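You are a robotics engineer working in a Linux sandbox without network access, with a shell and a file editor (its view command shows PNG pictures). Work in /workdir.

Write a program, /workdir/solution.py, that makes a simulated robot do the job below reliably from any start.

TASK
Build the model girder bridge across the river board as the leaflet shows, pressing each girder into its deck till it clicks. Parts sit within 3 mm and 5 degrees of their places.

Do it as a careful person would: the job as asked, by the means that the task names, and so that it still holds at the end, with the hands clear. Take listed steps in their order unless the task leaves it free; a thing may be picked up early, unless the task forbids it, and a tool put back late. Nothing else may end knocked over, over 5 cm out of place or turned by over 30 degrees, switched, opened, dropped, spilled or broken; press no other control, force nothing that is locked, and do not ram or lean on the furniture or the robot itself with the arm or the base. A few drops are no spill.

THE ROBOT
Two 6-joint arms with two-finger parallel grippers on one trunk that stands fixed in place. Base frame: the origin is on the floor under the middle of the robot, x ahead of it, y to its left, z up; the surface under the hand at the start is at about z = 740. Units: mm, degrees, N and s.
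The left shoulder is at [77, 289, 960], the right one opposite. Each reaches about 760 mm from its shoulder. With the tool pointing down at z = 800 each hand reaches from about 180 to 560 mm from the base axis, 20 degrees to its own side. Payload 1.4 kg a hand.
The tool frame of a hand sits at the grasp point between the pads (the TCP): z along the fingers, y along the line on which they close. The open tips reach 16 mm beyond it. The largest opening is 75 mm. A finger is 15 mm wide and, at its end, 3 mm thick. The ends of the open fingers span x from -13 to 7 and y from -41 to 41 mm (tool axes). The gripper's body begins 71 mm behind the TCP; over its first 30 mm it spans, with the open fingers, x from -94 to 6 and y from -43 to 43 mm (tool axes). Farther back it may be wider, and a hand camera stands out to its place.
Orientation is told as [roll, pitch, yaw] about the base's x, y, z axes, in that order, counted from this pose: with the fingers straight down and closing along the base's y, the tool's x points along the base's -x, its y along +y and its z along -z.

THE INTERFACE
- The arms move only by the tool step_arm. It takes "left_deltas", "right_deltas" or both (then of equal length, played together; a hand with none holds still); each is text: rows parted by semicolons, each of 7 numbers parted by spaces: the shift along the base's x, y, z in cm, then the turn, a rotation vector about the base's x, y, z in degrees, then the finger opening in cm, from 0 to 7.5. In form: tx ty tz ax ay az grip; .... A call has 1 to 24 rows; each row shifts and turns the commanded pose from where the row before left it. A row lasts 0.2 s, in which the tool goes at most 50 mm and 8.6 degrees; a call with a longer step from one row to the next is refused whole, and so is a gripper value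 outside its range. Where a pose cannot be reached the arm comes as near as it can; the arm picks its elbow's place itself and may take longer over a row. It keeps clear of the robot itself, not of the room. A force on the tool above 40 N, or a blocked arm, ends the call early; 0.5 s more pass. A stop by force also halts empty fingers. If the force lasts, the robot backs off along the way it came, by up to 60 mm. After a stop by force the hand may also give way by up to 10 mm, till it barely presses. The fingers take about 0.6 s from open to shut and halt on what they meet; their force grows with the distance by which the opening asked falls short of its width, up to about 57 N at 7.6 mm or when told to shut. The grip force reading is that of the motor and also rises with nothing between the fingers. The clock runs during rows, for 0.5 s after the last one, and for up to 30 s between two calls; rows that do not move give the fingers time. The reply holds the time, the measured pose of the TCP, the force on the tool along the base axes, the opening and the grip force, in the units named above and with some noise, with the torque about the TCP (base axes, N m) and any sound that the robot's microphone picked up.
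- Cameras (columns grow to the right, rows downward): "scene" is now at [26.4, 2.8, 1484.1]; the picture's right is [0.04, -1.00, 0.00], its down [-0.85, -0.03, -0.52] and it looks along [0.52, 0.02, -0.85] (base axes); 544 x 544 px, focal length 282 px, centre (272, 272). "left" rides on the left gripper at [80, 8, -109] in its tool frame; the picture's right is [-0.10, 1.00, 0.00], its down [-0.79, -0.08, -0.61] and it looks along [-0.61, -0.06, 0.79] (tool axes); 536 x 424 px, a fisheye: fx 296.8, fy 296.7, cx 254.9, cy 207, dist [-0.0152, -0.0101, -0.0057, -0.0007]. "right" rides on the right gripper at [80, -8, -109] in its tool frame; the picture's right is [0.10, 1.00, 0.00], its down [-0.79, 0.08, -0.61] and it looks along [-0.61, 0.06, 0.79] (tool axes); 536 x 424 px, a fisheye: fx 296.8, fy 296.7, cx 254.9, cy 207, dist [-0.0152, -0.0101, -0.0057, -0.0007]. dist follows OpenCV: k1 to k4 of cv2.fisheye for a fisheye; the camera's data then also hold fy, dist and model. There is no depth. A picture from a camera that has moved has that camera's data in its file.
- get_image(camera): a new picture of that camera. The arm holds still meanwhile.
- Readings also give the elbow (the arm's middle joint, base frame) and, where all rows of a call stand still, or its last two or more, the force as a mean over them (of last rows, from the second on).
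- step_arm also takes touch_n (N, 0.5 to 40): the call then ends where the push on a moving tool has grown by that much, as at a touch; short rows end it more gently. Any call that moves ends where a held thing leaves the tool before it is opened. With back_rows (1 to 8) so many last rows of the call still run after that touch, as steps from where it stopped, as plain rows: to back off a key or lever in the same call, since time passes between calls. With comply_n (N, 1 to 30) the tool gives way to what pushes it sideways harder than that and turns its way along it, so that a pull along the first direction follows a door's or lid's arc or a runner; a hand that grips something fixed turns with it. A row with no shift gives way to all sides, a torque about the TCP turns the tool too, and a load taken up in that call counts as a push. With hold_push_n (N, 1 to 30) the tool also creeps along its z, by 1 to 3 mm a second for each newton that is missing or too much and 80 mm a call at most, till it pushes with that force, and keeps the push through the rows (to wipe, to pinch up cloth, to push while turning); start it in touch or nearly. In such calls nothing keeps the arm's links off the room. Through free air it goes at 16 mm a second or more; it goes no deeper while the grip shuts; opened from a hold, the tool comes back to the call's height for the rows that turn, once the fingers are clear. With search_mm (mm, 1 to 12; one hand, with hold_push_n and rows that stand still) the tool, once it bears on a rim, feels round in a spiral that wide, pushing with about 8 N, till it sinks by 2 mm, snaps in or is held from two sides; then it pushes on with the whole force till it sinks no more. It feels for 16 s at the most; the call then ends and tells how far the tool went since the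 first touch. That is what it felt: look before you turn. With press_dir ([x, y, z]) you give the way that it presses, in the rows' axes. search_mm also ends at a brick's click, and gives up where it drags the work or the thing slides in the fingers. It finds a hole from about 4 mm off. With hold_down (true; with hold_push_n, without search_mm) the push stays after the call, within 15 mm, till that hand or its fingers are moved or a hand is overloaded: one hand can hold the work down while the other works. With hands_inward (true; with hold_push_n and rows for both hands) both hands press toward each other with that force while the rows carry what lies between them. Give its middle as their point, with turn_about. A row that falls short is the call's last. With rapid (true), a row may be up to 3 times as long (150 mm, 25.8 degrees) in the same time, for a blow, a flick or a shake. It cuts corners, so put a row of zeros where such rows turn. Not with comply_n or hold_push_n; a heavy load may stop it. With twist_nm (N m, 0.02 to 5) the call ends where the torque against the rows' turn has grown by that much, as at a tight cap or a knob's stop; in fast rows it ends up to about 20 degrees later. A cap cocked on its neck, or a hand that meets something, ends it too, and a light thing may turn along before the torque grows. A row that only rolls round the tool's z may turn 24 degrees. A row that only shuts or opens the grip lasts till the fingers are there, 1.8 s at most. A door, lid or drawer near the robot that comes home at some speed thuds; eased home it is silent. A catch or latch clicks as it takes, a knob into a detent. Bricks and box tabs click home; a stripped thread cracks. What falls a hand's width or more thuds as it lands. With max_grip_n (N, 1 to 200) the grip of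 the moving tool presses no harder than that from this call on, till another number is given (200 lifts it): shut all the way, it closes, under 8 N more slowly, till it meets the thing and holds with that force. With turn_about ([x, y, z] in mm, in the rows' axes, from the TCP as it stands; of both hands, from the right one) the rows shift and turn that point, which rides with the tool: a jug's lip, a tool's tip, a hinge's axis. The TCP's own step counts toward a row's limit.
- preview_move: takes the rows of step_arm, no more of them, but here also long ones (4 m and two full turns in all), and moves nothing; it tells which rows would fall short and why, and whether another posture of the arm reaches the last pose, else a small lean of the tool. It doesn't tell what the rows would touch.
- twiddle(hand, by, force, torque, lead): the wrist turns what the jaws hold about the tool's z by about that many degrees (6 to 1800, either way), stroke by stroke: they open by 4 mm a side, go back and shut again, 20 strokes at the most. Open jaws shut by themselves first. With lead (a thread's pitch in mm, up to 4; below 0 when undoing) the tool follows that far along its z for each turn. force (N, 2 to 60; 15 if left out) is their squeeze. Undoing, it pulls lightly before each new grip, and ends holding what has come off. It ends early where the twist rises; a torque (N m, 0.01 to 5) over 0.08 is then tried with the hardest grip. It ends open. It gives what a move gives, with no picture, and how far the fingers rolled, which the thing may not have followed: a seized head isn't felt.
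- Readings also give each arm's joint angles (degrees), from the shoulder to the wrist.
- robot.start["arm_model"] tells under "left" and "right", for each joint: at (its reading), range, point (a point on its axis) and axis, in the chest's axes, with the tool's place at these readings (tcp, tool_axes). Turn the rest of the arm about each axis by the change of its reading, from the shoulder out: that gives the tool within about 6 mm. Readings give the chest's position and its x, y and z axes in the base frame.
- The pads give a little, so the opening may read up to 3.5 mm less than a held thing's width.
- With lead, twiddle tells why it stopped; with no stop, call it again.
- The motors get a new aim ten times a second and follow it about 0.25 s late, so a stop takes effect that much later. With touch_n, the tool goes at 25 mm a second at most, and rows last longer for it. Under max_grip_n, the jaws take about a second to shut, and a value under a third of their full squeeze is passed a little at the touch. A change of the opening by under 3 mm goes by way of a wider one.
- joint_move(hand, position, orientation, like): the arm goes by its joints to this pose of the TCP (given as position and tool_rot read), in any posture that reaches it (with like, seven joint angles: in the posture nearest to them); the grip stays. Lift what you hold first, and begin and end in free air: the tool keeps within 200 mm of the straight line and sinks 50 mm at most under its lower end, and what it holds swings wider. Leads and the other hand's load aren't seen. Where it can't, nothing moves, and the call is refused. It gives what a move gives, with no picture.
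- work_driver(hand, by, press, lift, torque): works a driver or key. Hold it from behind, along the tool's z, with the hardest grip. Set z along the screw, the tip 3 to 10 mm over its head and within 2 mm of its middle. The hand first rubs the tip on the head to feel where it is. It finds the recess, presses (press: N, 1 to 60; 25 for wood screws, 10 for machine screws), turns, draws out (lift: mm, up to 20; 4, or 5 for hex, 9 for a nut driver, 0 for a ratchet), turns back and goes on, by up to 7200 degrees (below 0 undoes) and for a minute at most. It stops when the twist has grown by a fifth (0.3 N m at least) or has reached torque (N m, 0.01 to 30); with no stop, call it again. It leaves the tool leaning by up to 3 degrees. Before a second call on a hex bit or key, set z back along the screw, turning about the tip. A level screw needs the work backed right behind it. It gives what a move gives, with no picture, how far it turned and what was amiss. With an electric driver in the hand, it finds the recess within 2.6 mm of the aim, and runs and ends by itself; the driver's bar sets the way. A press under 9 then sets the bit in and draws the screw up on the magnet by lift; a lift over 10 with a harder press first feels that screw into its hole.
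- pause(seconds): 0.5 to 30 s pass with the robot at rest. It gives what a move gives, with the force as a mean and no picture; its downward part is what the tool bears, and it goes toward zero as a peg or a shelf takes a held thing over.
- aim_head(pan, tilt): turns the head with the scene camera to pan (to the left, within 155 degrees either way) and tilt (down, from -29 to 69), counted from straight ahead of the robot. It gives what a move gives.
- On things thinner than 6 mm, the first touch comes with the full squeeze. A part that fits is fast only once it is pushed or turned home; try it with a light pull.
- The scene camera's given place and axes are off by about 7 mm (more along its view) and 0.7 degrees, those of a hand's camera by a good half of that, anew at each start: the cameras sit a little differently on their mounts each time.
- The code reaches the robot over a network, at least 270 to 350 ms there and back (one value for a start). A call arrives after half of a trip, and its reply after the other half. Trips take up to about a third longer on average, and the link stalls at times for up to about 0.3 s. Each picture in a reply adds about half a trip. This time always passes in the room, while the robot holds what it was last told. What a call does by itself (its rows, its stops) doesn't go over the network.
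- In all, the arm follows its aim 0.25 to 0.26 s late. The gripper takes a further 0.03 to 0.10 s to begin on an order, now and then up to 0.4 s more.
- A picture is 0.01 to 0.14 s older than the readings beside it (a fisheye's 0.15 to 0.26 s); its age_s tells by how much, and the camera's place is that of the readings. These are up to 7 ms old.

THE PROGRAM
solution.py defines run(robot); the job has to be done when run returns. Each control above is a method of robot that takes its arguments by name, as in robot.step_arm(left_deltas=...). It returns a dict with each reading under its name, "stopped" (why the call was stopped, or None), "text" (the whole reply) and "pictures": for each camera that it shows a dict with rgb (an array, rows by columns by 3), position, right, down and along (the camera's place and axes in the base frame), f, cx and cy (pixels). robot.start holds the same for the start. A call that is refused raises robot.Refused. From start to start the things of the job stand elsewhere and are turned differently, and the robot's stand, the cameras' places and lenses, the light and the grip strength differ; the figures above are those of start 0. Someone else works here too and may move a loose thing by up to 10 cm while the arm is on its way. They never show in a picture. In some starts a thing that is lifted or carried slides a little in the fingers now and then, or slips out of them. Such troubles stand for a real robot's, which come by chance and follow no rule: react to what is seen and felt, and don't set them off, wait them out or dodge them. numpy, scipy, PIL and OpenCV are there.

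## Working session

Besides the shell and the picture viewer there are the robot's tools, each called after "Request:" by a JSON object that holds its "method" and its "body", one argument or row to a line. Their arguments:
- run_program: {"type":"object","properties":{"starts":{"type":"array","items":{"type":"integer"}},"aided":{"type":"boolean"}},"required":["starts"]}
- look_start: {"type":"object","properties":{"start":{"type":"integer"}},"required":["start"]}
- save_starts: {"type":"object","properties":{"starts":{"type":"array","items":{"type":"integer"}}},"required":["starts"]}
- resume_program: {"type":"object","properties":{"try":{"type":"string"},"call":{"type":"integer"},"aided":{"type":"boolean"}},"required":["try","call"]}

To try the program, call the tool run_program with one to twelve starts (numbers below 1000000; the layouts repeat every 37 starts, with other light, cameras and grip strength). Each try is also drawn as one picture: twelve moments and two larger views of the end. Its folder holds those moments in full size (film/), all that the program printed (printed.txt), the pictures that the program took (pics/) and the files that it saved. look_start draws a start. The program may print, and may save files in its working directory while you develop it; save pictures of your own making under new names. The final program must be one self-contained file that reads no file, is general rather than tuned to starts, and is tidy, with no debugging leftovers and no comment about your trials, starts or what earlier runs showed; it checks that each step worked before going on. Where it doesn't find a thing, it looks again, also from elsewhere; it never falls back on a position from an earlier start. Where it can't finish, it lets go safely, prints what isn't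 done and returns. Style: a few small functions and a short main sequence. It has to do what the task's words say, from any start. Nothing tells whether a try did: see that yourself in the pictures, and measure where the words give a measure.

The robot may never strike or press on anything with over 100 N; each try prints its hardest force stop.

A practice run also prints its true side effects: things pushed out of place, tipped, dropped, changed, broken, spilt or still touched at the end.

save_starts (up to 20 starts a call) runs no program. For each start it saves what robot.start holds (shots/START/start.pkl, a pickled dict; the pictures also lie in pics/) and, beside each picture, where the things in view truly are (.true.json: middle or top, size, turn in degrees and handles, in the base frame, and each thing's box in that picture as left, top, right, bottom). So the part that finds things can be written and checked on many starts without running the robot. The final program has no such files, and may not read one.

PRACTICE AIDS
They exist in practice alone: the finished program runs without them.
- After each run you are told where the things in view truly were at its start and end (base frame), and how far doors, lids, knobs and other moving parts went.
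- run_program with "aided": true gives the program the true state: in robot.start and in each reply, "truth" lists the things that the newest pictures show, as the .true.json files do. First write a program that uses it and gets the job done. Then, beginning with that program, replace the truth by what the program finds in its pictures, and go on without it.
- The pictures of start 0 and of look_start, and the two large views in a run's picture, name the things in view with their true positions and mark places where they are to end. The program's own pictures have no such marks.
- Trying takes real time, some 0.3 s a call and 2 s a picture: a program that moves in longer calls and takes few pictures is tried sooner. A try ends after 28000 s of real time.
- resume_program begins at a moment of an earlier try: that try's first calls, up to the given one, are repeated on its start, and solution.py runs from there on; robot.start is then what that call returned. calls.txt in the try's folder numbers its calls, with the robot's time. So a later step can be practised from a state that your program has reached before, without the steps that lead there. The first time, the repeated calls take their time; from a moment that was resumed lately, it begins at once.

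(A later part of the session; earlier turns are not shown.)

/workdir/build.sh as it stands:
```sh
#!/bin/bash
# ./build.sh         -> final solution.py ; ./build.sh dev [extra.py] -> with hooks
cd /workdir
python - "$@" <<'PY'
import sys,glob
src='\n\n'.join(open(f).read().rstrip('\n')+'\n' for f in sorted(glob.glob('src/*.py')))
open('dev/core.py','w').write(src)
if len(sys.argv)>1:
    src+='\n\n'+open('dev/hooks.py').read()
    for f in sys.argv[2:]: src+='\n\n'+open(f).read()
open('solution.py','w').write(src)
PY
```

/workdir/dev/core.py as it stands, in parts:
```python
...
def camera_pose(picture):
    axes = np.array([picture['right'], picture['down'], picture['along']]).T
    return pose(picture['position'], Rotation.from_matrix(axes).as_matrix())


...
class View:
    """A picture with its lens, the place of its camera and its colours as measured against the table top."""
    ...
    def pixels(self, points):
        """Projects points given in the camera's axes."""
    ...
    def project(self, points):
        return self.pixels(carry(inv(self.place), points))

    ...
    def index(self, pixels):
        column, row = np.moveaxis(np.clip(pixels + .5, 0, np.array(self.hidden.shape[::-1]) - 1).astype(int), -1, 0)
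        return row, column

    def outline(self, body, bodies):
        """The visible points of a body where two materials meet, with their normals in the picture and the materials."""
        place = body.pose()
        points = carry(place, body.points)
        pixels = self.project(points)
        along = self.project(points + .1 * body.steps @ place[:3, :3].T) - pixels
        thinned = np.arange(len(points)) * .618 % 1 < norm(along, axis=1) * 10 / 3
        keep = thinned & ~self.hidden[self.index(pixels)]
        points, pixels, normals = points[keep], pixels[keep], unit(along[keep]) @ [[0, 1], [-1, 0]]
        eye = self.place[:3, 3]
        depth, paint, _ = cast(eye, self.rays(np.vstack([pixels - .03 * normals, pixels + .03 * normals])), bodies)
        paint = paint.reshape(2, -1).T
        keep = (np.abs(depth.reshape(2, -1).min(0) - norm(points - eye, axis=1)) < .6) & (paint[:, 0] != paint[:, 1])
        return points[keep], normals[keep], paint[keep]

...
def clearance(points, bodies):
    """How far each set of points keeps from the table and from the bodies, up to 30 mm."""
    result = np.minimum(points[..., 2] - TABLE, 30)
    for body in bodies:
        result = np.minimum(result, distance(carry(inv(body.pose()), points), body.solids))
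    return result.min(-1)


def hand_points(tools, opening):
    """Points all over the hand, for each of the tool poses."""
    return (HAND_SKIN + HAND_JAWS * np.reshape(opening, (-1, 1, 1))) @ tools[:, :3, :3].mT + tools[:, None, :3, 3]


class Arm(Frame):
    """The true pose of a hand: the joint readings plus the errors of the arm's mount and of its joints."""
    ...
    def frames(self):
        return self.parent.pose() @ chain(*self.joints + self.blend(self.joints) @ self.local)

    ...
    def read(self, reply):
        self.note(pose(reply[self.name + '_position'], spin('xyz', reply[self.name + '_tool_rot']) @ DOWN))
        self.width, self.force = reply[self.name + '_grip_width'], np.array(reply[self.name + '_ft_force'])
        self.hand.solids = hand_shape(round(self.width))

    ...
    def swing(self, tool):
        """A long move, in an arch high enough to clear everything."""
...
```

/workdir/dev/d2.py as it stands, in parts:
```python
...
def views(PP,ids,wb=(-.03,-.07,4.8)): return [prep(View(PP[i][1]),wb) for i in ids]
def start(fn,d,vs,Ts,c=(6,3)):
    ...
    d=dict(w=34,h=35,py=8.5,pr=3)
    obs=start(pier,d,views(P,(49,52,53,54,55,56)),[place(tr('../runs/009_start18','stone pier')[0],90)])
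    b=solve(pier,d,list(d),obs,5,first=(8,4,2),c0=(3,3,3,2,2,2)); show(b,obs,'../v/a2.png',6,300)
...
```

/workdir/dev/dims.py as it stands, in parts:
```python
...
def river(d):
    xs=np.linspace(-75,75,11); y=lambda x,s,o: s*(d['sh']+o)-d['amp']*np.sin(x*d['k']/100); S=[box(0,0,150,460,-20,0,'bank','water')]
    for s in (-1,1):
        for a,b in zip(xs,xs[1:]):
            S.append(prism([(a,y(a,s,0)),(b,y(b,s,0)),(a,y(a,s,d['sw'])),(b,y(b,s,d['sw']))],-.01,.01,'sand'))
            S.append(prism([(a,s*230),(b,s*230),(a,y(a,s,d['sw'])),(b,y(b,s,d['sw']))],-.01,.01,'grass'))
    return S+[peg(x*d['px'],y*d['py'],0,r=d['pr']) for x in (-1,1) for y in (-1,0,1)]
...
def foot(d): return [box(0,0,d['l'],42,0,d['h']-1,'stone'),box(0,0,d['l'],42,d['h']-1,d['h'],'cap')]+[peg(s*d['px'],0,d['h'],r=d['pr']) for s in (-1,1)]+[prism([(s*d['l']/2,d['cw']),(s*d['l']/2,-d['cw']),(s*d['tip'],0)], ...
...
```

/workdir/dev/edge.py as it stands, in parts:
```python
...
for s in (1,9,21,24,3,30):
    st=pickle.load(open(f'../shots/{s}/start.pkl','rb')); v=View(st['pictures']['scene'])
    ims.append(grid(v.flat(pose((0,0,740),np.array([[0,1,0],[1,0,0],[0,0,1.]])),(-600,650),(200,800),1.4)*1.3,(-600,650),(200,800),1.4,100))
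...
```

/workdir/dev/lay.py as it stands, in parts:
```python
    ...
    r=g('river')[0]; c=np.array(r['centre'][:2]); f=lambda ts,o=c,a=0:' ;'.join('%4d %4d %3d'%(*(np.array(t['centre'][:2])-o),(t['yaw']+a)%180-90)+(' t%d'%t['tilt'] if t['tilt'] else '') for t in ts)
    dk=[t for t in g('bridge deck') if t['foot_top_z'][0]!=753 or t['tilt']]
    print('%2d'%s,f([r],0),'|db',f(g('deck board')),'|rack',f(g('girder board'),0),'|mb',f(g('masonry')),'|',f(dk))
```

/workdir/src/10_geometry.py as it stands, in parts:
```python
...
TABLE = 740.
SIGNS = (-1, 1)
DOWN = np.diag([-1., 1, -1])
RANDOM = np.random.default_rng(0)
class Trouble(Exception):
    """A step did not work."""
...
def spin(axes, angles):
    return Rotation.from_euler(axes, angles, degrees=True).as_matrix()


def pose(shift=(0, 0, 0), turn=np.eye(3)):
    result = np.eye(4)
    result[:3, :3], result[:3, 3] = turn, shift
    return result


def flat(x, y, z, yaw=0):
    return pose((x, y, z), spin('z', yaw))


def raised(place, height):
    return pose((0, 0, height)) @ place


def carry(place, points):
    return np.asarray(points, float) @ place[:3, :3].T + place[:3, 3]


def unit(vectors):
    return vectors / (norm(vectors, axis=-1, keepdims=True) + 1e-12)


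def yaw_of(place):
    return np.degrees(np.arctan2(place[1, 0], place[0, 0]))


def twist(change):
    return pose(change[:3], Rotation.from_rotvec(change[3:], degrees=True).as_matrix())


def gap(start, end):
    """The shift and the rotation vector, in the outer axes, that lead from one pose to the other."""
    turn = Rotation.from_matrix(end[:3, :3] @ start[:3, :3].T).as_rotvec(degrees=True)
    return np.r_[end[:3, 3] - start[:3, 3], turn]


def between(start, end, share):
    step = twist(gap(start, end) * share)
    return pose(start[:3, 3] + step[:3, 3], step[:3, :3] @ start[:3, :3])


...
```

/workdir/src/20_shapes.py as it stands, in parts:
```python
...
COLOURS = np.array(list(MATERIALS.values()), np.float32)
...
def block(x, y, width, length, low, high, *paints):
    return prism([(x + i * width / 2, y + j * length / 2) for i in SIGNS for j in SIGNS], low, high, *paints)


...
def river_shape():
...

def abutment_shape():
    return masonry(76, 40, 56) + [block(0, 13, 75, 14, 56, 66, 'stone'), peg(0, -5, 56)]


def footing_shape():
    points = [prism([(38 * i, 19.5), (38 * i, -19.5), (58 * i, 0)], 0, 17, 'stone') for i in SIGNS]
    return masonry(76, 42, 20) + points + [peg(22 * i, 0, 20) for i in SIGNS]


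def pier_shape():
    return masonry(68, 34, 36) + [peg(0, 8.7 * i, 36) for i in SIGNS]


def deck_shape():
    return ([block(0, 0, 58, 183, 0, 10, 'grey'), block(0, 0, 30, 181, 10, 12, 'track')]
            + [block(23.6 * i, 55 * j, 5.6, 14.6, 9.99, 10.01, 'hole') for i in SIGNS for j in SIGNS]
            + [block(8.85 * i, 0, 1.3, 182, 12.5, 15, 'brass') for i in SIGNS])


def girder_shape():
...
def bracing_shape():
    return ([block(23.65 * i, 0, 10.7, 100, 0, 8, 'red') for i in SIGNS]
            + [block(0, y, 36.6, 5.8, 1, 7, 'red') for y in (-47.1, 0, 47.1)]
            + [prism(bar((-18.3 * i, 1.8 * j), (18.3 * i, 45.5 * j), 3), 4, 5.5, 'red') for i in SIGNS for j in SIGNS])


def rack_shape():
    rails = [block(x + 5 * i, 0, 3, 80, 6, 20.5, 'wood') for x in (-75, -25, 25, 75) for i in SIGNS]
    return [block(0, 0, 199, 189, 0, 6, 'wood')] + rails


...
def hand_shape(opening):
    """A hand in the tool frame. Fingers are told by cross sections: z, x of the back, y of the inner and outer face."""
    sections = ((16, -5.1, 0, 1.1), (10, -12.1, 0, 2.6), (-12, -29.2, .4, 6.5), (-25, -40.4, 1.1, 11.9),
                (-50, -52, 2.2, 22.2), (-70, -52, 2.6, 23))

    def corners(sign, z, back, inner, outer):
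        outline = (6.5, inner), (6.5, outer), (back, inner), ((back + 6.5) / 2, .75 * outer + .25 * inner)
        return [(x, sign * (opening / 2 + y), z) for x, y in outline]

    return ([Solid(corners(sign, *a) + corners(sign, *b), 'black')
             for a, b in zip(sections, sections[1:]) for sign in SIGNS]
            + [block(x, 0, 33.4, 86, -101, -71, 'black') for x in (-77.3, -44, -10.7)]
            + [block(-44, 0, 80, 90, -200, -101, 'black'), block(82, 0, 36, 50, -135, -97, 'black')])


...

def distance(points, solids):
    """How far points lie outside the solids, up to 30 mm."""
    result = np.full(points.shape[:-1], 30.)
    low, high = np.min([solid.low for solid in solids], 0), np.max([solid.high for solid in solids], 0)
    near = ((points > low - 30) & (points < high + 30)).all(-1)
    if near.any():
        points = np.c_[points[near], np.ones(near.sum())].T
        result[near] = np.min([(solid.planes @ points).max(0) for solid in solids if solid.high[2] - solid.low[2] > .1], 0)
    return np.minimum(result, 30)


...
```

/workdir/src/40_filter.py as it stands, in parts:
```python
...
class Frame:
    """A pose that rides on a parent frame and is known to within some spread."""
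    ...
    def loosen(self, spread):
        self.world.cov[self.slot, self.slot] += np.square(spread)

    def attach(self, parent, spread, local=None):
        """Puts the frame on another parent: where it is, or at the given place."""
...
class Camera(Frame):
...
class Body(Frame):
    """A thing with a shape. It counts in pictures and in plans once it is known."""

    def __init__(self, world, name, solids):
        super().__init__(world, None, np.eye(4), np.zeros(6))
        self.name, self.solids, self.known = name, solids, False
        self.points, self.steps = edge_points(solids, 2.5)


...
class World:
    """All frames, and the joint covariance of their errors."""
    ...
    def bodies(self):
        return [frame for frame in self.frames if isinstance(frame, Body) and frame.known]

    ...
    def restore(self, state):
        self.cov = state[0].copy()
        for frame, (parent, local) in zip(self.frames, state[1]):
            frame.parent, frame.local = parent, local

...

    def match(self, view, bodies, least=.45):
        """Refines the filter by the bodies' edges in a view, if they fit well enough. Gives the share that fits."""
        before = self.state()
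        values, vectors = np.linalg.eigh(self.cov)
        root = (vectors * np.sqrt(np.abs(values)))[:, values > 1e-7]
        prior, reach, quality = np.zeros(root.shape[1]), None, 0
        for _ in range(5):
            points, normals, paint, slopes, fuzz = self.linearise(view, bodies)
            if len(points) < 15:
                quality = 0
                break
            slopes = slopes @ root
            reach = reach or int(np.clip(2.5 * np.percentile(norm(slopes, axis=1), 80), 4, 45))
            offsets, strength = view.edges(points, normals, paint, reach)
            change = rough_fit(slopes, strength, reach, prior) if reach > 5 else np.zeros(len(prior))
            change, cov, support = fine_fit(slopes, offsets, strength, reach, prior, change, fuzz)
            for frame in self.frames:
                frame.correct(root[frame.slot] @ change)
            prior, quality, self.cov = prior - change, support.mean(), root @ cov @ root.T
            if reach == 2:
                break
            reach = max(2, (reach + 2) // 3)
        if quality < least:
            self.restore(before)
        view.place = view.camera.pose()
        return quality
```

```bash
cd /workdir; python - <<'EOF'
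p='/workdir/src/20_shapes.py'; s=open(p).read()
s=s.replace("""            + [block(x, 0, 33.4, 86, -101, -71, 'black') for x in (-77.3, -44, -10.7)]
            + [block(-44, 0, 80, 90, -200, -101, 'black'), block(82, 0, 36, 50, -135, -97, 'black')])""",
"""            + [block(x, 0, 36, 94, -105, -68, 'black') for x in (-80, -44, -8)]
            + [block(-44, 0, 80, 94, -200, -105, 'black'), block(82, 0, 40, 54, -137, -95, 'black')])""")
s=s.replace('''def distance(points, solids):''','''def face_points(solids, count=400):
    """Random points on the outer faces: place, normal times area, and material."""
    corners = np.concatenate([solid.triangles for solid in solids])
    areas = np.cross(corners[:, 1] - corners[:, 0], corners[:, 2] - corners[:, 0]) / 2
    owners = np.repeat(solids, [len(solid.triangles) for solid in solids])
    chosen = RANDOM.choice(len(corners), count, p=norm(areas, axis=1) / norm(areas, axis=1).sum())
    points = (RANDOM.dirichlet((1, 1, 1), count)[:, None] @ corners[chosen])[:, 0]
    faces = [(solid.planes @ np.r_[point, 1]).argmax() for solid, point in zip(owners[chosen], points)]
    normals = np.array([solid.planes[face, :3] for solid, face in zip(owners[chosen], faces)])
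    paint = np.array([solid.paint[face] for solid, face in zip(owners[chosen], faces)])
    outside = np.c_[points + .005 * normals, np.ones(count)].T
    free = np.min([(solid.planes @ outside).max(0) for solid in solids], 0) > 0
    return points[free], normals[free] * norm(areas, axis=1).sum() / count, paint[free]


def distance(points, solids):''')
open(p,'w').write(s)
p='/workdir/src/10_geometry.py'; s=open(p).read()
s=s.replace('''def pose(shift=(0, 0, 0), turn=np.eye(3)):
    result = np.eye(4)
    result[:3, :3], result[:3, 3] = turn, shift
    return result
''','''def pose(shift=(0, 0, 0), turn=np.eye(3)):
    """A pose as a 4 x 4 matrix, or a stack of them."""
    result = np.zeros(np.broadcast_shapes(np.shape(shift)[:-1], turn.shape[:-2]) + (4, 4))
    result[..., :3, :3], result[..., :3, 3], result[..., 3, 3] = turn, shift, 1
    return result
''')
s=s.replace('''def between(start, end, share):
    step = twist(gap(start, end) * share)
    return pose(start[:3, 3] + step[:3, 3], step[:3, :3] @ start[:3, :3])
''','''def backed(tool, way):
    return tool @ pose((0, 0, -way))


def grid(*values):
    return np.array(list(itertools.product(*values)), float)
''')
open(p,'w').write(s)
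p='/workdir/src/40_filter.py'; s=open(p).read()
s=s.replace('''    def match(self, view, bodies, least=.45):
        """Refines the filter by the bodies' edges in a view, if they fit well enough. Gives the share that fits."""''','''    def match(self, view, bodies, least=.4):
        """Refines the filter by the bodies' edges in a view, if they fit well enough. Gives the share that fits."""''')
s=s.replace("4, 45))","4, 60))")
open(p,'w').write(s)
EOF
cat > src/60_site.py <<'EOF'
# ---------------------------------------------------------------- the parts and how they can be held

PAD = np.array([-2, 0, 8])
ACROSS, ALONG, UPRIGHT = spin('z', 90), np.eye(3), spin('x', 90)
STANDING = [np.eye(4)]


def on_sides(axis, rise):
    return [pose((0, 0, rise), spin(axis, 90 * sign)) for sign in SIGNS]


def peg_pinches(x, y, z):
    return [((x, y, z + 12.5), spin('z', yaw), 6, 6) for yaw in range(0, 180, 30)]


def pinches(closing, width, cost, xs, ys, zs):
    """Places for the pads: the point between them, the turn that takes y to their line, the width and a cost."""
    return [(point, closing, width, cost + norm(point[:2]) / 30) for point in grid(xs, ys, zs)]


class Kind:
    """A sort of part: its shape, how it can lie, how deep it goes onto its seat and all the ways to hold it."""

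    def __init__(self, name, solids, rests, depth, firm, loose=(), turns=(0, 180)):
        self.name, self.solids, self.rests, self.depth, self.turns = name, solids, rests, depth, turns
        angles = grid(range(0, 360, 10), (0, 180))
        every = [*firm, *loose]
        tools = np.vstack([pose(point, closing @ spin('yz', angles)) @ pose(-PAD) for point, closing, *_ in every])
        widths, costs = np.repeat([pinch[2:] for pinch in every], len(angles), axis=0).T
        openings = np.minimum(widths + 14, 75)
        skin = hand_points(tools, openings)
        free = distance(skin, solids).min(1) > .7
        self.grasps, self.widths, self.openings, self.costs = tools[free], widths[free], openings[free], costs[free]
        self.firm = np.flatnonzero(free) < len(firm) * len(angles)
        skin = np.hstack([skin[free], hand_points(backed(self.grasps, 50), self.openings)])
        reaches = (skin @ unit(np.delete(grid(*[(-1, 0, 1)] * 3), 13, 0)).T).max(1)
        self.clash = (reaches[:, None] + reaches[:, ::-1]).min(-1) > -8


def kit():
    """The kinds of things, by name."""
    kinds = [
        Kind('river board', river_shape(), STANDING, 0, peg_pinches(-22, 0, 20)),
        Kind('rack', rack_shape(), STANDING, 0, pinches(ACROSS, 13, 0, [-75], [0], [20])),
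        Kind('abutment', abutment_shape(), STANDING + on_sides('x', 20), 10,
             pinches(ALONG, 40, 0, (-22, 0, 22), [0], [42]),
             pinches(UPRIGHT, 56, 1, (-24, 24), [-10], [28]) + pinches(UPRIGHT, 66, 1, (-24, 24), [13], [33])
             + peg_pinches(0, -5, 56), turns=[0]),
        Kind('footing', footing_shape(), STANDING, 10, pinches(ALONG, 42, 0, (-20, 0, 20), [0], [15]),
             peg_pinches(-22, 0, 20) + peg_pinches(22, 0, 20)),
        Kind('pier', pier_shape(), STANDING + on_sides('x', 17), 9, pinches(ALONG, 34, 0, (-18, 0, 18), [0], [25]),
             pinches(UPRIGHT, 36, 1, (-22, 22), [0], [18]) + peg_pinches(0, -8.7, 36) + peg_pinches(0, 8.7, 36)),
        Kind('deck', deck_shape(), STANDING, 9, pinches(ACROSS, 58, 0, [0], (-55, -15, 15, 55), [12.5])),
        Kind('girder', girder_shape(), STANDING + on_sides('y', 2.5), 8,
             pinches(ACROSS, 5, 0, [0], (-26, 0, 26), [67]) + pinches(UPRIGHT, 11, 0, [0], (-26, 26), [67.5]),
             pinches(UPRIGHT, 65, 1, (-9.5, 9.5), (-20, 20), [40.5])),
        Kind('bracing', bracing_shape(), STANDING, 8, pinches(ACROSS, 58, 0, [0], (-25, 0, 25), [11]))]
    return {kind.name: kind for kind in kinds}


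class Part(Body):
    def __init__(self, world, kind):
        super().__init__(world, kind.name, kind.solids)
        self.kind, self.grasp, self.seated = kind, None, False

    def group(self):
        """The part with all that rides on it."""
        return [self] + [body for body in self.world.bodies() if body.parent is self]


class Site(World):
    """The robot and the kit on the table."""

    def __init__(self, robot):
        super().__init__()
        self.robot = robot
        self.arms = [Arm(self, robot, 'right', -1), Arm(self, robot, 'left', 1)]
        self.head = Camera(self, Frame(self, None, np.eye(4), np.zeros(6)), np.eye(4), (5, 5, 8, .5, .5, .5))
        counts = {'abutment': 2, 'deck': 2, 'girder': 4, 'bracing': 2}
        self.parts = {name: [Part(self, kind) for _ in range(counts.get(name, 1))] for name, kind in kit().items()}
        (self.river,), (self.rack,) = self.parts['river board'], self.parts['rack']
        self.home, self.views = None, []

    def arm_at(self, y):
        return self.arms[int(y > 0)]

    def obstacles(self, part=None):
        return [body for body in self.bodies() if body is not part and not isinstance(body.parent, Arm)]
EOF
cat > src/65_seeing.py <<'EOF'
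# ---------------------------------------------------------------- looking and finding

SIGHT = np.array([-.36, 0, .93])


def look(arm):
    picture = arm.robot.get_image(camera=arm.name)['pictures'][arm.name]
    arm.camera.loosen((.03, .03, .03, .01, .01, .01))
    return View(picture, arm.camera, arm.hand.solids[:10])


def effort(arm, tools):
    """The cost of hand poses that can also be left upward and backward. It grows toward the joints' limits."""
    margin = np.min([arm.margin(each) for each in (tools, raised(tools, 22), backed(tools, 50))], 0)
    return np.where(margin > 0, 8 * np.exp(-np.abs(margin) / 7), np.inf)


def park(arm):
    if norm(arm.pose()[:2, 3] - (270, 440 * arm.side)) > 30:
        arm.swing(flat(270, 440 * arm.side, 975, 35 * arm.side) @ pose(turn=DOWN))


def make_way(site, arm):
    for other in site.arms:
        if other is not arm and not other.held:
            park(other)


def gaze(site, arm, point, way, lean=0, turn=0):
    """A view of a point from a given distance, with the hand as near to the wished lean and turn as it can be."""
    make_way(site, arm)
    heading = np.degrees(np.arctan2(*(point - arm.foot[:3, 3])[1::-1]))
    leans, turns, ways = grid(range(-30, 60, 10), range(-90, 91, 15), way * np.array([1, 1.2, 1.5])).T
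    tools = pose(point, spin('yz', np.c_[-leans, heading + turns]) @ DOWN) @ pose(-arm.bracket[:3, 3] - np.outer(ways, SIGHT))
    cost = effort(arm, tools) + np.abs(leans - lean) / 10 + np.abs(turns - turn) / 20 + 10 * ways / way
    cost += 30 - clearance(hand_points(tools, 75), site.obstacles()) + np.maximum(860 - tools[:, 2, 3], 0)
    if cost.min() == np.inf:
        raise Trouble('a place is out of sight')
    arm.swing(tools[cost.argmin()])
    return look(arm)


def see(site, view, part):
    """Brings the place of a part up to date. Tells whether it is about where it was thought to be."""
    before = site.state()
    for spread in .05, 3:
        part.loosen(spread * np.array([1, 1, 1, .5, .5, .5] if part.parent else [1, 1, .2, .1, .1, .5]))
        if site.match(view, part.group()) > .4:
            return True
    site.restore(before)
    return False


def guesses(site, view, part, middle, radius, rests):
    """The likeliest places of a part near a point, by the colours that its faces would cover."""
    shapes = [(inv(part.pose()) @ body.pose(), body.solids) for body in part.group()]
    faces = [(carry(local, points), normals @ local[:3, :3].T, paint)
             for local, solids in shapes for points, normals, paint in [face_points(solids, 400 // len(shapes))]]
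    points, normals, paint = map(np.concatenate, zip(*faces))
    evidence = view.evidence([body for body in site.bodies() if body not in part.group() + [site.river]])

    def places(tries):
        return pose(np.c_[tries[:, :2], np.zeros(len(tries))], spin('z', tries[:, 2:3])) @ rests[tries[:, 3].astype(int)]

    def score(tries):
        seen = (inv(view.place) @ places(tries)).astype(np.float32)
        spots = points.astype(np.float32) @ seen[:, :3, :3].mT + seen[:, None, :3, 3]
        facing = -(normals.astype(np.float32) @ seen[:, :3, :3].mT * spots).sum(-1) / norm(spots, axis=-1) ** 3
        return (np.maximum(facing, 0) * evidence[(*view.index(view.pixels(spots)), paint)]).sum(1)

    offsets = np.linspace(-radius, radius, int(radius / 8) + 2)
    tries = grid(middle[0] + offsets, middle[1] + offsets, range(0, 360 // len(part.kind.turns), 20), range(len(rests)))
    for spread in 6, 3, 1.5:
        tries = tries[np.argsort(-score(tries))[:400]]
        tries = np.vstack([tries] + [tries + RANDOM.normal(size=tries.shape) * (spread, spread, spread, 0) for _ in range(4)])
    tries, best = tries[np.argsort(-score(tries))], []
    while len(tries) and len(best) < 4:
        best.append(tries[0])
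        tries = tries[(np.abs(tries - tries[0]) > (15, 15, 25, .5)).any(1)]
    return places(np.array(best))


def find(site, view, part, middle, radius, heights):
    """Looks for a part in a view. Tells whether it was found."""
    rests = np.array([raised(rest, height) for rest in part.kind.rests for height in heights])
    before, results = site.state(), []
    for place in guesses(site, view, part, middle, radius, rests):
        part.attach(None, (4, 4, .5, .1, .1, 2) if part in (site.river, site.rack) else (4, 4, 4, 4, 4, 4), place)
        results.append((site.match(view, part.group()), site.state()))
        site.restore(before)
    quality, state = max(results, key=lambda result: result[0])
    if quality > .4:
        site.restore(state)
        part.known = True
    return quality > .4
EOF
python - <<'EOF'
p='/workdir/src/30_pictures.py'; s=open(p).read()
s=s.replace('''    def outline(self, body, bodies):''','''    def evidence(self, bodies):
        """Per pixel and material: the log odds of that material against any. The bodies' own pixels tell nothing."""
        deviation = (((self.colours[:, :, None] - COLOURS[:, :4]) / COLOURS[:, 4:]) ** 2).sum(-1)
        density = (1 + deviation / 6) ** -5 / COLOURS[:, 4:].prod(-1)
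        blank = self.hidden.astype(np.uint8)
        for body in bodies:
            for corners in (carry(body.pose(), solid.corners) for solid in body.solids if body.parent is not self.camera.parent):
                cv2.fillConvexPoly(blank, cv2.convexHull(self.project(corners).round().astype(np.int32)), 1)
        return np.where(blank[..., None], -.3, np.log(.1 + density / density.mean(-1, keepdims=True)))

    def outline(self, body, bodies):''')
open(p,'w').write(s)
EOF
cat > src/90_job.py <<'EOF'
# ---------------------------------------------------------------- the job

def get_bearings(site):
    """Measures where each camera sits on its hand, finds the river board, and learns each arm's errors from it."""
    for arm in site.arms:
        site.match(View(site.robot.start['pictures'][arm.name], arm.camera), [arm.hand], .2)
    for arm in site.arms:
        park(arm)
    for pan, tilt in (0, 55), (15, 50), (-15, 60):
        site.robot.aim_head(pan=pan, tilt=tilt)
        picture = site.robot.get_image(camera='scene')['pictures']['scene']
        site.head.parent.local = camera_pose(picture)
        if find(site, View(picture, site.head), site.river, (550, 0), 200, [TABLE]):
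            break
    else:
        raise Trouble('the river board was not found')
    for arm in site.arms:
        for y, way, lean, turn in (40, 330, 10, 0), (150, 220, 10, -50), (150, 220, 10, 50), (90, 200, 40, 0):
            see(site, gaze(site, arm, carry(site.river.pose(), (0, y * arm.side, 20)), way, lean, turn), site.river)
    site.home = site.river.pose()


def run(robot):
    site = Site(robot)
    get_bearings(site)
    survey(site)
EOF
cat > dev/hooks.py <<'EOF'
# ================= dev hooks
import pickle as _pk, time as _time, os as _os
np.set_printoptions(precision=2,suppress=True,linewidth=200)
class D: truth={}; calls=0; n=0; views=[]; t=0; view=None; cheat=False; site=None; t0=_time.process_time(); log=[]; draw=True
NAMES={'river board':'river board','rack':'girder board','abutment':'stone abutment','footing':'pointed pier footing','pier':'stone pier','deck':'bridge deck','girder':'lattice girder','bracing':'top bracing'}
class Spy:
    def __init__(s,robot): s.r=robot; s.start=robot.start; s.Refused=robot.Refused
    def __getattr__(s,name):
        def call(**k):
            r=getattr(s.r,name)(**k); D.calls+=1; D.t=r.get('t',D.t)
            if r.get('truth'): D.truth=r['truth']
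            if r.get('stopped'): print('   STOP',D.calls,r['stopped'])
            extra=[l for l in r['text'].split('\n') if not l.startswith(('t:','left_','right_','chest','head','taken','left joints','right joints'))]
            if extra: print('   TEXT',D.calls,extra)
            return r
        return call
def true_poses(name):
    out=[]
    for t in D.truth:
        if t['name']==NAMES[name]:
            out.append(flat(*t['centre'][:2],t['foot_top_z'][0],t['yaw']+90))
    return out
def overlay(view):
    site=D.site; im=cv2.resize(np.clip(view.lens['rgb']*min(2.,200/np.percentile(view.lens['rgb'],95)),0,255).astype('u1'),None,fx=2,fy=2,interpolation=cv2.INTER_CUBIC)
    for pts,col in getattr(view,'marks',[]):
        for u,v in pts:
            cv2.circle(im,(int((u*2+.5)*8),int((v*2+.5)*8)),7,col,-1,cv2.LINE_AA,3)
    cv2.putText(im,'%d %s'%(view.no,getattr(view,'said','')),(5,im.shape[0]-8),0,.6,(255,255,0),2)
    cv2.imwrite('o%03d.jpg'%view.no,im[...,::-1],[1,85])
_vinit=View.__init__
def _init(s,picture,camera,covers=()):
    _vinit(s,picture,camera,covers); s.no=D.calls; s.marks=[]; s.said=''
    if not D.calls: s.no=900+D.n; D.n+=1
    s.rec=dict(no=s.no,picture=picture,place=s.place,local=camera.local,tint=camera.tint,truth=D.truth,fits=[],arm=getattr(camera.parent,'name',None),joints=getattr(camera.parent,'joints',None),width=getattr(camera.parent,'width',None))
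    D.views.append(s.rec)
View.__init__=_init
_match=World.match
def _m(s,view,bodies,least=.4):
    b=bodies[0]; before=inv(view.camera.pose())@b.pose(); C=view.camera.pose(); t=_time.process_time(); st=s.state()
    q=_match(s,view,bodies,least); after=inv(view.place)@b.pose()
    g=gap(C@before,C@after)
    print('  #%d %s q%.2f d%s cam%s %.1fs'%(view.no,b.name,q,g,gap(C,view.place),_time.process_time()-t))
    view.rec['place']=view.place; view.rec['fits'].append((b.name,q,[(x.name,x.pose()) for x in bodies])); view.rec['bodies']=[(x.name,x.pose()) for x in s.bodies()]
    if D.draw:
        for x in bodies: view.marks.append((view.project(view.outline(x,list(dict.fromkeys(s.bodies()+bodies)))[0]),(0,255,0) if q>=least else (255,0,255)))
        view.said+=' %s %.2f'%(b.name[:5],q); overlay(view)
    return q
World.match=_m
_find=find
def find(site,view,part,middle,radius,heights):
    if not D.cheat: return _find(site,view,part,middle,radius,heights)
    for T in true_poses(part.name):
        if norm(T[:2,3]-middle[:2])<radius*1.4 and not any(b.name==part.name and b is not part and norm(b.pose()[:2,3]-T[:2,3])<25 for b in site.bodies()):
            res=[]; before=site.state()
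            if part in (site.river,site.rack) and abs(yaw_of(T))>90: T=T@flat(0,0,0,180)
            for a in ((0,180) if part.name=='abutment' else (0,)):
                part.attach(None,(4,4,.5,.1,.1,2) if part in (site.river,site.rack) else (5,5,4,4,4,4),T@flat(0,0,0,a))
                res.append((site.match(view,part.group()),site.state())); site.restore(before)
            q,st=max(res,key=lambda r:r[0])
            if q>.4: site.restore(st); part.known=True; return True
    return False
_move=Arm.move
def _mv(s,tool,*a,**k):
    c=D.calls; r=_move(s,tool,*a,**k); print('  move',s.name,D.calls,'calls',D.calls-c,'at',tool[:3,3],'miss',gap(s.pose(),tool)); return r
Arm.move=_mv
_swing=Arm.swing
def _sw(s,tool,*a,**k):
    r=_swing(s,tool,*a,**k); print('  swing',s.name,D.calls,'at',tool[:3,3],'miss',gap(s.pose(),tool),'q',s.joints.round(0)); return r
Arm.swing=_sw
_sinit=Site.__init__
def _si(s,robot): _sinit(s,robot); D.site=s
Site.__init__=_si
def checkpoint(tag):
    s=D.site; idx={id(f):i for i,f in enumerate(s.frames)}
    enc=lambda v:('frame',idx[id(v)]) if isinstance(v,Frame) else v
    keys=('parent','local','known','tint','held','joints','rest','opening','width','grasp','seated')
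    _pk.dump((D.calls,s.cov,s.home,[{k:enc(getattr(f,k)) for k in keys if hasattr(f,k)} for f in s.frames]),open('ck_%s.pkl'%tag,'wb'))
    print('== checkpoint',tag,'call',D.calls,'t',D.t,'cpu %.0f'%(_time.process_time()-D.t0))
def resume(robot,path):
    keep=robot.start; robot.start=_pk.load(open(_os.path.dirname(path)+'/start.pkl','rb')); s=Site(robot); robot.start=keep
    D.calls,s.cov,s.home,fr=_pk.load(open(path,'rb'))
    for f,d in zip(s.frames,fr):
        for k,v in d.items(): setattr(f,k,s.frames[v[1]] if isinstance(v,tuple) and v[0]=='frame' else v)
    for a in s.arms: a.hand.solids=hand_shape(round(a.width))
    return s
_run=run
def run(robot):
    robot=Spy(robot); _pk.dump(robot.start,open('start.pkl','wb'))
    try: (globals().get('trial') or _run)(robot)
    finally:
        _pk.dump(D.views,open('views.pkl','wb')); print('calls',D.calls,'t',D.t,'cpu %.0f'%(_time.process_time()-D.t0))
        if D.site:
            for a in D.site.arms: print(a.name,gap(a.foot,a.parent.pose()),a.local,gap(a.bracket,a.camera.local))
EOF
cat > dev/t1.py <<'EOF'
D.cheat=True
def trial(robot):
    site=Site(robot); get_bearings(site); checkpoint('bearings')
    R=site.river.pose(); right,left=site.arms
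    for x,y,name in zip((-75,-25,25,75),[0]*4,site.parts['girder']):
        name.attach(site.rack,(.5,2,.3,.2,1.5,.3),flat(x,0,7)); name.known=True
    for arm,(x,y),way,names in ((right,(-70,-375),300,['rack']),(right,(-200,-150),320,['deck','bracing']),(left,(-200,150),320,['deck','bracing']),(left,(-200,400),330,['abutment','footing','pier']),(left,(0,400),330,['abutment','footing','pier'])):
        point=np.r_[R[:2,3]+(x,y),750]
        view=gaze(site,arm,point,way); see(site,view,site.river)
        for name in names:
            for part in site.parts[name]:
                if not part.known: find(site,view,part,point,200,[TABLE])
    for name in ('abutment','footing','pier'):
        for part in site.parts[name]:
            if part.known: see(site,gaze(site,left,part.pose()[:3,3]+(0,0,15),190,20),part)
    for b in site.bodies(): print(b.name,b.pose()[:3,3],yaw_of(b.pose()))
EOF
./build.sh dev dev/t1.py; cd dev; python - <<'EOF'
from core import *
import time
t=time.time(); K=kit(); print(time.time()-t)
for k in K.values(): print(k.name,len(k.grasps),k.firm.sum(),(~k.clash).mean())
EOF
```

```text
1.0147900581359863
river board 139 139 0.0
rack 30 30 0.0
abutment 456 216 0.05479570637119113
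footing 584 216 0.04035114468005254
pier 678 216 0.016976879769580844
deck 252 252 0.17016250944822373
girder 496 288 0.046809963579604576
bracing 216 216 0.04989711934156379
```

Request:
{"method": "run_program", "body": {
  "starts": [18],
  "aided": true
}}

```text
start 18: the program ran to its end; ended at 95 s after 40 calls; force stops 0; side effects: none; picture: runs/010_start18/film.png
truly, at the start (base frame, mm): river board middle [488.0, -24.0, 755.0], turned -90.0 degrees; stone abutment middle [452.0, 248.0, 779.0], turned 91.0 degrees; stone abutment middle [523.0, 480.0, 773.0], turned 140.0 degrees; pointed pier footing middle [275.0, 410.0, 754.0], turned 113.0 degrees; stone pier middle [494.0, 368.0, 768.0], turned -107.0 degrees; top bracing middle [264.0, -98.0, 757.0], turned -86.0 degrees; top bracing middle [255.0, 52.0, 757.0], turned -86.0 degrees; bridge deck middle [352.0, -126.0, 760.0], turned -86.0 degrees; bridge deck middle [339.0, 90.0, 760.0], turned -86.0 degrees; lattice girder middle [347.0, -399.0, 787.0], turned -85.0 degrees; lattice girder middle [397.0, -395.0, 787.0], turned -85.0 degrees; lattice girder middle [447.0, -391.0, 787.0], turned -85.0 degrees; lattice girder middle [497.0, -387.0, 787.0], turned -85.0 degrees; masonry board middle [389.0, 308.0, 743.0], turned -87.0 degrees; deck board middle [303.0, -21.0, 746.0], turned -86.0 degrees; girder board middle [422.0, -393.0, 750.0], turned -85.0 degrees
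truly, at the end (base frame, mm): river board middle [488.0, -24.0, 755.0], turned -90.0 degrees; stone abutment middle [452.0, 248.0, 779.0], turned 91.0 degrees; stone abutment middle [523.0, 480.0, 773.0], turned 140.0 degrees; pointed pier footing middle [275.0, 410.0, 754.0], turned 113.0 degrees; stone pier middle [494.0, 368.0, 768.0], turned -107.0 degrees; top bracing middle [264.0, -98.0, 757.0], turned -86.0 degrees; top bracing middle [255.0, 52.0, 757.0], turned -86.0 degrees; bridge deck middle [352.0, -126.0, 760.0], turned -86.0 degrees; bridge deck middle [339.0, 90.0, 760.0], turned -86.0 degrees; lattice girder middle [347.0, -399.0, 787.0], turned -85.0 degrees; lattice girder middle [397.0, -395.0, 787.0], turned -85.0 degrees; lattice girder middle [447.0, -391.0, 787.0], turned -85.0 degrees; lattice girder middle [497.0, -387.0, 787.0], turned -85.0 degrees; masonry board middle [389.0, 308.0, 743.0], turned -87.0 degrees; girder board middle [422.0, -393.0, 750.0], turned -85.0 degrees; deck board middle [303.0, -21.0, 746.0], turned -86.0 degrees
0.01  0.01  0.01] 0.0s
  swing left 31 at [416.89 357.26 939.2 ] miss [ 0.8   0.26  0.37  0.22  0.23 -0.57] q [10. 20. -1. 59. -0. -4.]
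  #32 river board q0.75 d[-1.17 -0.33 -0.88  0.08 -0.22 -0.43] cam[-0.41 -0.58  0.94 -0.08  0.21  0.42] 0.1s
  swing left 33 at [431.39 244.06 863.01] miss [-1.52  0.96 -1.27 -0.18  0.21  0.12] q [-9. 27.  7. 44. -0. -3.]
  #34 abutment q0.45 d[-0.35  2.59 -0.44  2.63 -0.21  1.35] cam[ 0.32 -0.37  0.23 -0.11 -0.12 -0.01] 0.1s
  swing left 35 at [458.29 450.34 893.53] miss [ 0.62 -0.4   0.49 -0.09 -0.22  0.47] q [21. 28.  1. 41.  0. -2.]
  #36 abutment q0.48 d[ 0.34  2.12  4.51  0.47 -1.95  0.64] cam[-0.3  -0.82 -1.47 -0.34  0.34 -0.21] 0.1s
   TEXT 37 ["left hand out of reach, approached as far as the arm can: row 10 (row 10: the arm would meet the robot's body; short by 13.0 mm and 1.0 degrees)"]
  swing left 37 at [208.82 369.5  894.04] miss [-28.76 -12.23 -25.62  -1.89   3.8    0.79] q [ 25. -30.  50.  44.   1.  -3.]
  #38 footing q0.70 d[ 2.08  1.96  0.17 -0.08 -0.63 -0.09] cam[-0.73 -0.68 -0.12 -0.28  0.2   0.  ] 0.1s
  swing left 39 at [477.36 359.63 861.74] miss [-0.61 -1.54 -1.31 -0.57  0.6  -0.52] q [ 8. 37. -7. 48.  1. -3.]
  #40 pier q0.65 d[-2.28  0.73  3.17  0.81 -0.57 -1.08] cam[ 0.45 -0.44 -1.08 -0.17  0.05  0.14] 0.1s
right hand [ 268.4  -440.46  974.64] 144.5938443157128
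left hand [478.32 360.71 861.86] -170.2998913867189
river board [487.58 -24.6  739.97] -0.15512089961135198
rack [ 422.12 -393.65  740.23] 4.863342899253685
abutment [452.73 250.21 745.62] 1.2263384931314767
abutment [524.4  483.71 740.09] 51.26937457871
footing [272.55 410.47 738.3 ] -156.53508088884817
pier [493.73 369.66 746.52] -16.671705571445212
deck [ 351.06 -127.09  752.86] 3.3194429406184924
deck [337.51  89.76 752.72] 4.711865154770715
girder [ 347.34 -399.83  747.14] 4.837637879536347
girder [ 397.19 -395.7   747.23] 4.87380128558538
girder [ 447.13 -391.61  747.32] 4.873616318013243
girder [ 497.1  -387.44  747.47] 4.886215033853363
bracing [264.62 -97.97 749.57] 3.931778123556013
bracing [254.98  53.04 749.8 ] 3.6403397876228225
calls 40 t 93.8 cpu 6
right [-1.94 -0.6  -1.05  0.02 -0.87  0.2 ] [ 0.54 -0.08  0.8  -0.72 -2.14  2.82  0.   -0.02 -0.    0.   -0.01 -0.01  0.09  0.44 -0.07  0.34 -0.14  0.04] [ 4.29 -2.24  2.41  0.17 -0.02 -0.05]
left [ 4.92 -1.92 -2.82  0.35 -1.61  0.06] [ 0.18  0.58  0.7   1.71 -0.02  2.32 -0.    0.09  0.03 -0.02 -0.14 -0.18 -0.06  0.25 -0.16  0.25 -0.05  0.11] [-3.74  2.93  8.4   0.04  0.28  0.4 ]
```

```bash
cd /workdir/runs/010_start18; head -60 printed.txt | cut -c1-200; ls; cat > /workdir/dev/m.py <<'EOF'
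import sys,cv2,numpy as np,glob
run=glob.glob('/workdir/runs/%03d_*'%int(sys.argv[1]))[0]; ns=[int(a) for a in sys.argv[2:]]
cols=1 if len(ns)==1 else 2 if len(ns)<=4 else 3
w={1:1072,2:800,3:600}[cols]; h=w*424//536
ims=[cv2.resize(cv2.imread('%s/o%03d.jpg'%(run,n)),(w,h),interpolation=cv2.INTER_AREA) for n in ns]
while len(ims)%cols: ims.append(ims[0]*0)
cv2.imwrite('/workdir/v/a.png',np.vstack([np.hstack(ims[i:i+cols]) for i in range(0,len(ims),cols)]))
EOF
```

```text
  #900 right hand q0.81 d[ 4.24  2.48  2.75  0.23 -0.21 -0.06] cam[-3.83 -2.12 -2.39 -0.23  0.21  0.06] 0.0s
  #901 left hand q0.81 d[-3.08 -2.25  8.66 -0.29 -0.12  0.07] cam[ 3.31  1.84 -8.45  0.29  0.12 -0.07] 0.0s
  swing right 1 at [ 270. -440.  975.] miss [ 1.  -0.2 -0.8 -0.  -0.   0.4] q [-34.   5.  10.  75.   0.   1.]
  #3 river board q0.73 d[-1.03  9.21  1.96  0.46  0.09 -0.25] cam[ 0.34 -1.55 -2.72 -0.45 -0.08 -0.1 ] 0.0s
  swing right 4 at [ 392.37 -105.91  932.39] miss [ 0.47  1.39 -0.01  0.   -0.   -0.13] q [30. 16.  7. 47. -0.  1.]
  #5 river board q0.82 d[-5.69  9.14 -1.89  1.17  1.48  3.  ] cam[-6.71  4.84  0.02 -1.16 -1.47 -2.72] 0.3s
  swing right 6 at [ 440.27 -136.53  882.82] miss [-0.23 -2.35 -0.76 -0.13 -0.21 -0.79] q [ 24.  30.  -1.  50. -13.  49.]
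  #7 river board q0.81 d[ 0.3  -5.77  0.26 -0.32  0.14 -0.3 ] cam[-1.3   4.67 -1.01  0.31 -0.15  0.1 ] 0.1s
  swing right 8 at [ 462.35 -203.2   891.6 ] miss [-1.59  2.49  0.67  0.19  0.42  0.67] q [ 13.  34. -11.  59.  10. -49.]
  #9 river board q0.77 d[-6.06  0.4  -1.29 -0.16  0.55  0.6 ] cam[ 0.85  0.   -0.06  0.16 -0.55 -0.64] 0.1s
  swing right 10 at [ 443.92 -122.92  864.83] miss [ 1.81 -0.67 -0.2  -0.1   0.03 -0.49] q [24. 29.  5. 37.  3. -2.]
  #11 river board q0.81 d[ 0.4   2.19  0.19  0.06 -0.17 -0.18] cam[ 0.24 -2.19  0.41 -0.06  0.17  0.12] 0.1s
  swing right 12 at [ 270. -440.  975.] miss [-1.08  0.98  1.42  0.37  0.14  0.19] q [-35.   6.  10.  74.   2.  -2.]
  swing left 13 at [398.68  68.66 933.78] miss [ 0.68 -1.04 -0.12  0.11  0.17  0.25] q [-34.  22.  -1.  49.   0.  -1.]
  #14 river board q0.78 d[  7.27 -15.39   9.8   -2.57  -0.59   2.76] cam[ 2.43 11.42 -0.24  2.57  0.59 -2.59] 0.3s
  swing left 15 at [467.63 159.31 892.92] miss [-1.73  1.1  -0.54 -0.27  0.28 -0.67] q [-21.  38. -18.  61.  -8.  42.]
  #16 river board q0.73 d[-1.    2.6  -1.94 -0.21 -0.06 -0.05] cam[-2.97 -3.49  3.    0.21  0.06  0.43] 0.1s
  swing left 17 at [453.26 105.71 892.95] miss [0.91 0.33 0.5  0.35 0.12 0.7 ] q [-25.  39. -19.  61.   6. -49.]
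  #18 river board q0.79 d[ 1.15  0.54 -1.05  0.45 -0.14 -0.04] cam[ 0.04  1.24  0.55 -0.45  0.14 -0.04] 0.1s
  swing left 19 at [443.76  82.4  866.23] miss [ 0.73 -1.4   1.5  -0.45 -0.1  -0.87] q [-30.  32.  -1.  37.   0.  -4.]
  #20 river board q0.77 d[-0.91 -1.92  2.34 -0.31 -0.16 -0.01] cam[ 1.57  0.98 -0.99  0.32  0.17 -0.01] 0.1s
== checkpoint bearings call 20 t 48.9 cpu 3
  swing left 21 at [270. 440. 975.] miss [ 0.36  1.28 -1.61 -0.02  0.45  0.48] q [34.  5. 10. 73. -1. -3.]
  swing right 22 at [ 363.79 -374.23  912.32] miss [ 0.15 -1.95 -1.43 -0.17 -0.33 -0.23] q [-14.  12.  16.  53.   2.  -1.]
  #23 river board q0.74 d[-2.01 -2.21 -4.17 -0.41  0.36  0.43] cam[-1.45  0.58  0.39  0.41 -0.36 -0.31] 0.1s
  #23 rack q0.62 d[ 1.19 -0.32  1.43 -0.29 -0.27  0.08] cam[ 0.34 -0.71 -0.52  0.26  0.19  0.01] 0.2s
  swing right 24 at [ 223.42 -198.39  929.38] miss [-0.73  0.68  1.73 -0.    0.07 -0.08] q [ 30. -15.  38.  57.   2.  -1.]
  #25 river board q0.74 d[-1.17 -0.57 -2.42  0.    0.33 -0.16] cam[ 0.23 -0.3   0.48 -0.01 -0.33  0.15] 0.1s
  #25 deck q0.65 d[-1.34 -0.51 -0.42 -0.49 -0.09 -0.44] cam[0.2  0.08 0.   0.   0.   0.  ] 0.1s
  #25 deck q0.59 d[-2.74  0.14 -0.44  1.51 -1.66  0.94] cam[ 0.24  0.13  0.02 -0.    0.   -0.04] 0.0s
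  #25 bracing q0.70 d[ 0.66  0.34 -3.78  0.38 -0.66  0.14] cam[-0.04 -0.03  0.27 -0.01  0.02 -0.  ] 0.1s
  #25 bracing q0.60 d[-0.65  1.29 -3.43  0.23 -0.55 -0.16] cam[ 0.1  -0.16  0.19  0.    0.02 -0.  ] 0.0s
  swing right 26 at [ 270. -440.  975.] miss [ 0.54  0.35  0.41  0.03 -0.17  0.2 ] q [-34.   6.   9.  75.   2.  -1.]
  swing left 27 at [229.15 162.23 930.67] miss [-0.55 -0.07  0.89  0.3  -0.26 -0.29] q [-39. -11.  34.  55.  -1.  -4.]
  #28 river board q0.71 d[-1.4   1.31 -0.27 -0.01  0.25 -0.01] cam[ 0.48 -0.9  -1.12  0.01 -0.25 -0.05] 0.1s
  swing left 29 at [220.6 347.1 939.2] miss [-0.79  0.05 -0.71 -0.11 -0.05  0.52] q [ 17. -22.  40.  61.  -1.  -4.]
  #30 river board q0.72 d[ 1.34  7.65 -8.14  1.11  0.14  0.09] cam[-1.12 -1.08  0.56 -1.11 -0.14 -0.14] 0.1s
  #30 abutment q0.56 d[-0.07  0.96 -0.67 -0.34 -1.85 -0.87] cam[ 0.02 -0.09  0.08  0.    0.   -0.  ] 0.0s
  #30 abutment q0.68 d[-0.25  1.21 -0.39  0.65 -1.75 -1.09] cam[ 0.07 -0.09  0.03 -0.    0.   -0.01] 0.0s
  #30 abutment q0.34 d[0. 0. 0. 0. 0. 0.] cam[0. 0. 0. 0. 0. 0.] 0.0s
  #30 abutment q0.44 d[ 1.9   5.22 -2.02  1.85  0.81  0.83] cam[-0.16 -0.54  0.15  0.02 -0.   -0.01] 0.0s
  #30 footing q0.66 d[-3.57  0.29 -1.3   0.16  0.46  0.61] cam[ 0.58  0.17  0.07  0.01  0.   -0.06] 0.0s
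  #30 pier q0.67 d[ 2.07  1.85 -1.59  0.74 -1.17  1.3 ] cam[-0.22 -0.21  0.18  0.01  0.01  0.01] 0.0s
  swing left 31 at [416.89 357.26 939.2 ] miss [ 0.8   0.26  0.37  0.22  0.23 -0.57] q [10. 20. -1. 59. -0. -4.]
  #32 river board q0.75 d[-1.17 -0.33 -0.88  0.08 -0.22 -0.43] cam[-0.41 -0.58  0.94 -0.08  0.21  0.42] 0.1s
  swing left 33 at [431.39 244.06 863.01] miss [-1.52  0.96 -1.27 -0.18  0.21  0.12] q [-9. 27.  7. 44. -0. -3.]
  #34 abutment q0.45 d[-0.35  2.59 -0.44  2.63 -0.21  1.35] cam[ 0.32 -0.37  0.23 -0.11 -0.12 -0.01] 0.1s
  swing left 35 at [458.29 450.34 893.53] miss [ 0.62 -0.4   0.49 -0.09 -0.22  0.47] q [21. 28.  1. 41.  0. -2.]
  #36 abutment q0.48 d[ 0.34  2.12  4.51  0.47 -1.95  0.64] cam[-0.3  -0.82 -1.47 -0.34  0.34 -0.21] 0.1s
   TEXT 37 ["left hand out of reach, approached as far as the arm can: row 10 (row 10: the arm would meet the robot's body; short by 13.0 mm and 1.0 degrees)"]
  swing left 37 at [208.82 369.5  894.04] miss [-28.76 -12.23 -25.62  -1.89   3.8    0.79] q [ 25. -30.  50.  44.   1.  -3.]
  #38 footing q0.70 d[ 2.08  1.96  0.17 -0.08 -0.63 -0.09] cam[-0.73 -0.68 -0.12 -0.28  0.2   0.  ] 0.1s
  swing left 39 at [477.36 359.63 861.74] miss [-0.61 -1.54 -1.31 -0.57  0.6  -0.52] q [ 8. 37. -7. 48.  1. -3.]
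  #40 pier q0.65 d[-2.28  0.73  3.17  0.81 -0.57 -1.08] cam[ 0.45 -0.44 -1.08 -0.17  0.05  0.14] 0.1s
right hand [ 268.4  -440.46  974.64] 144.5938443157128
left hand [478.32 360.71 861.86] -170.2998913867189
river board [487.58 -24.6  739.97] -0.15512089961135198
rack [ 422.12 -393.65  740.23] 4.863342899253685
abutment [452.73 250.21 745.62] 1.2263384931314767
abutment [524.4  483.71 740.09] 51.26937457871
calls.txt
ck_bearings.pkl
film
film.png
o003.jpg
o005.jpg
o007.jpg
o009.jpg
o011.jpg
o014.jpg
o016.jpg
o018.jpg
o020.jpg
o023.jpg
o025.jpg
o028.jpg
o030.jpg
o032.jpg
o034.jpg
o036.jpg
o038.jpg
o040.jpg
o900.jpg
o901.jpg
pics
printed.txt
solution.py
start.pkl
views.pkl
```

```bash
cd /workdir; python dev/m.py 10 901 23 25 34
```

```text
(no output)
```

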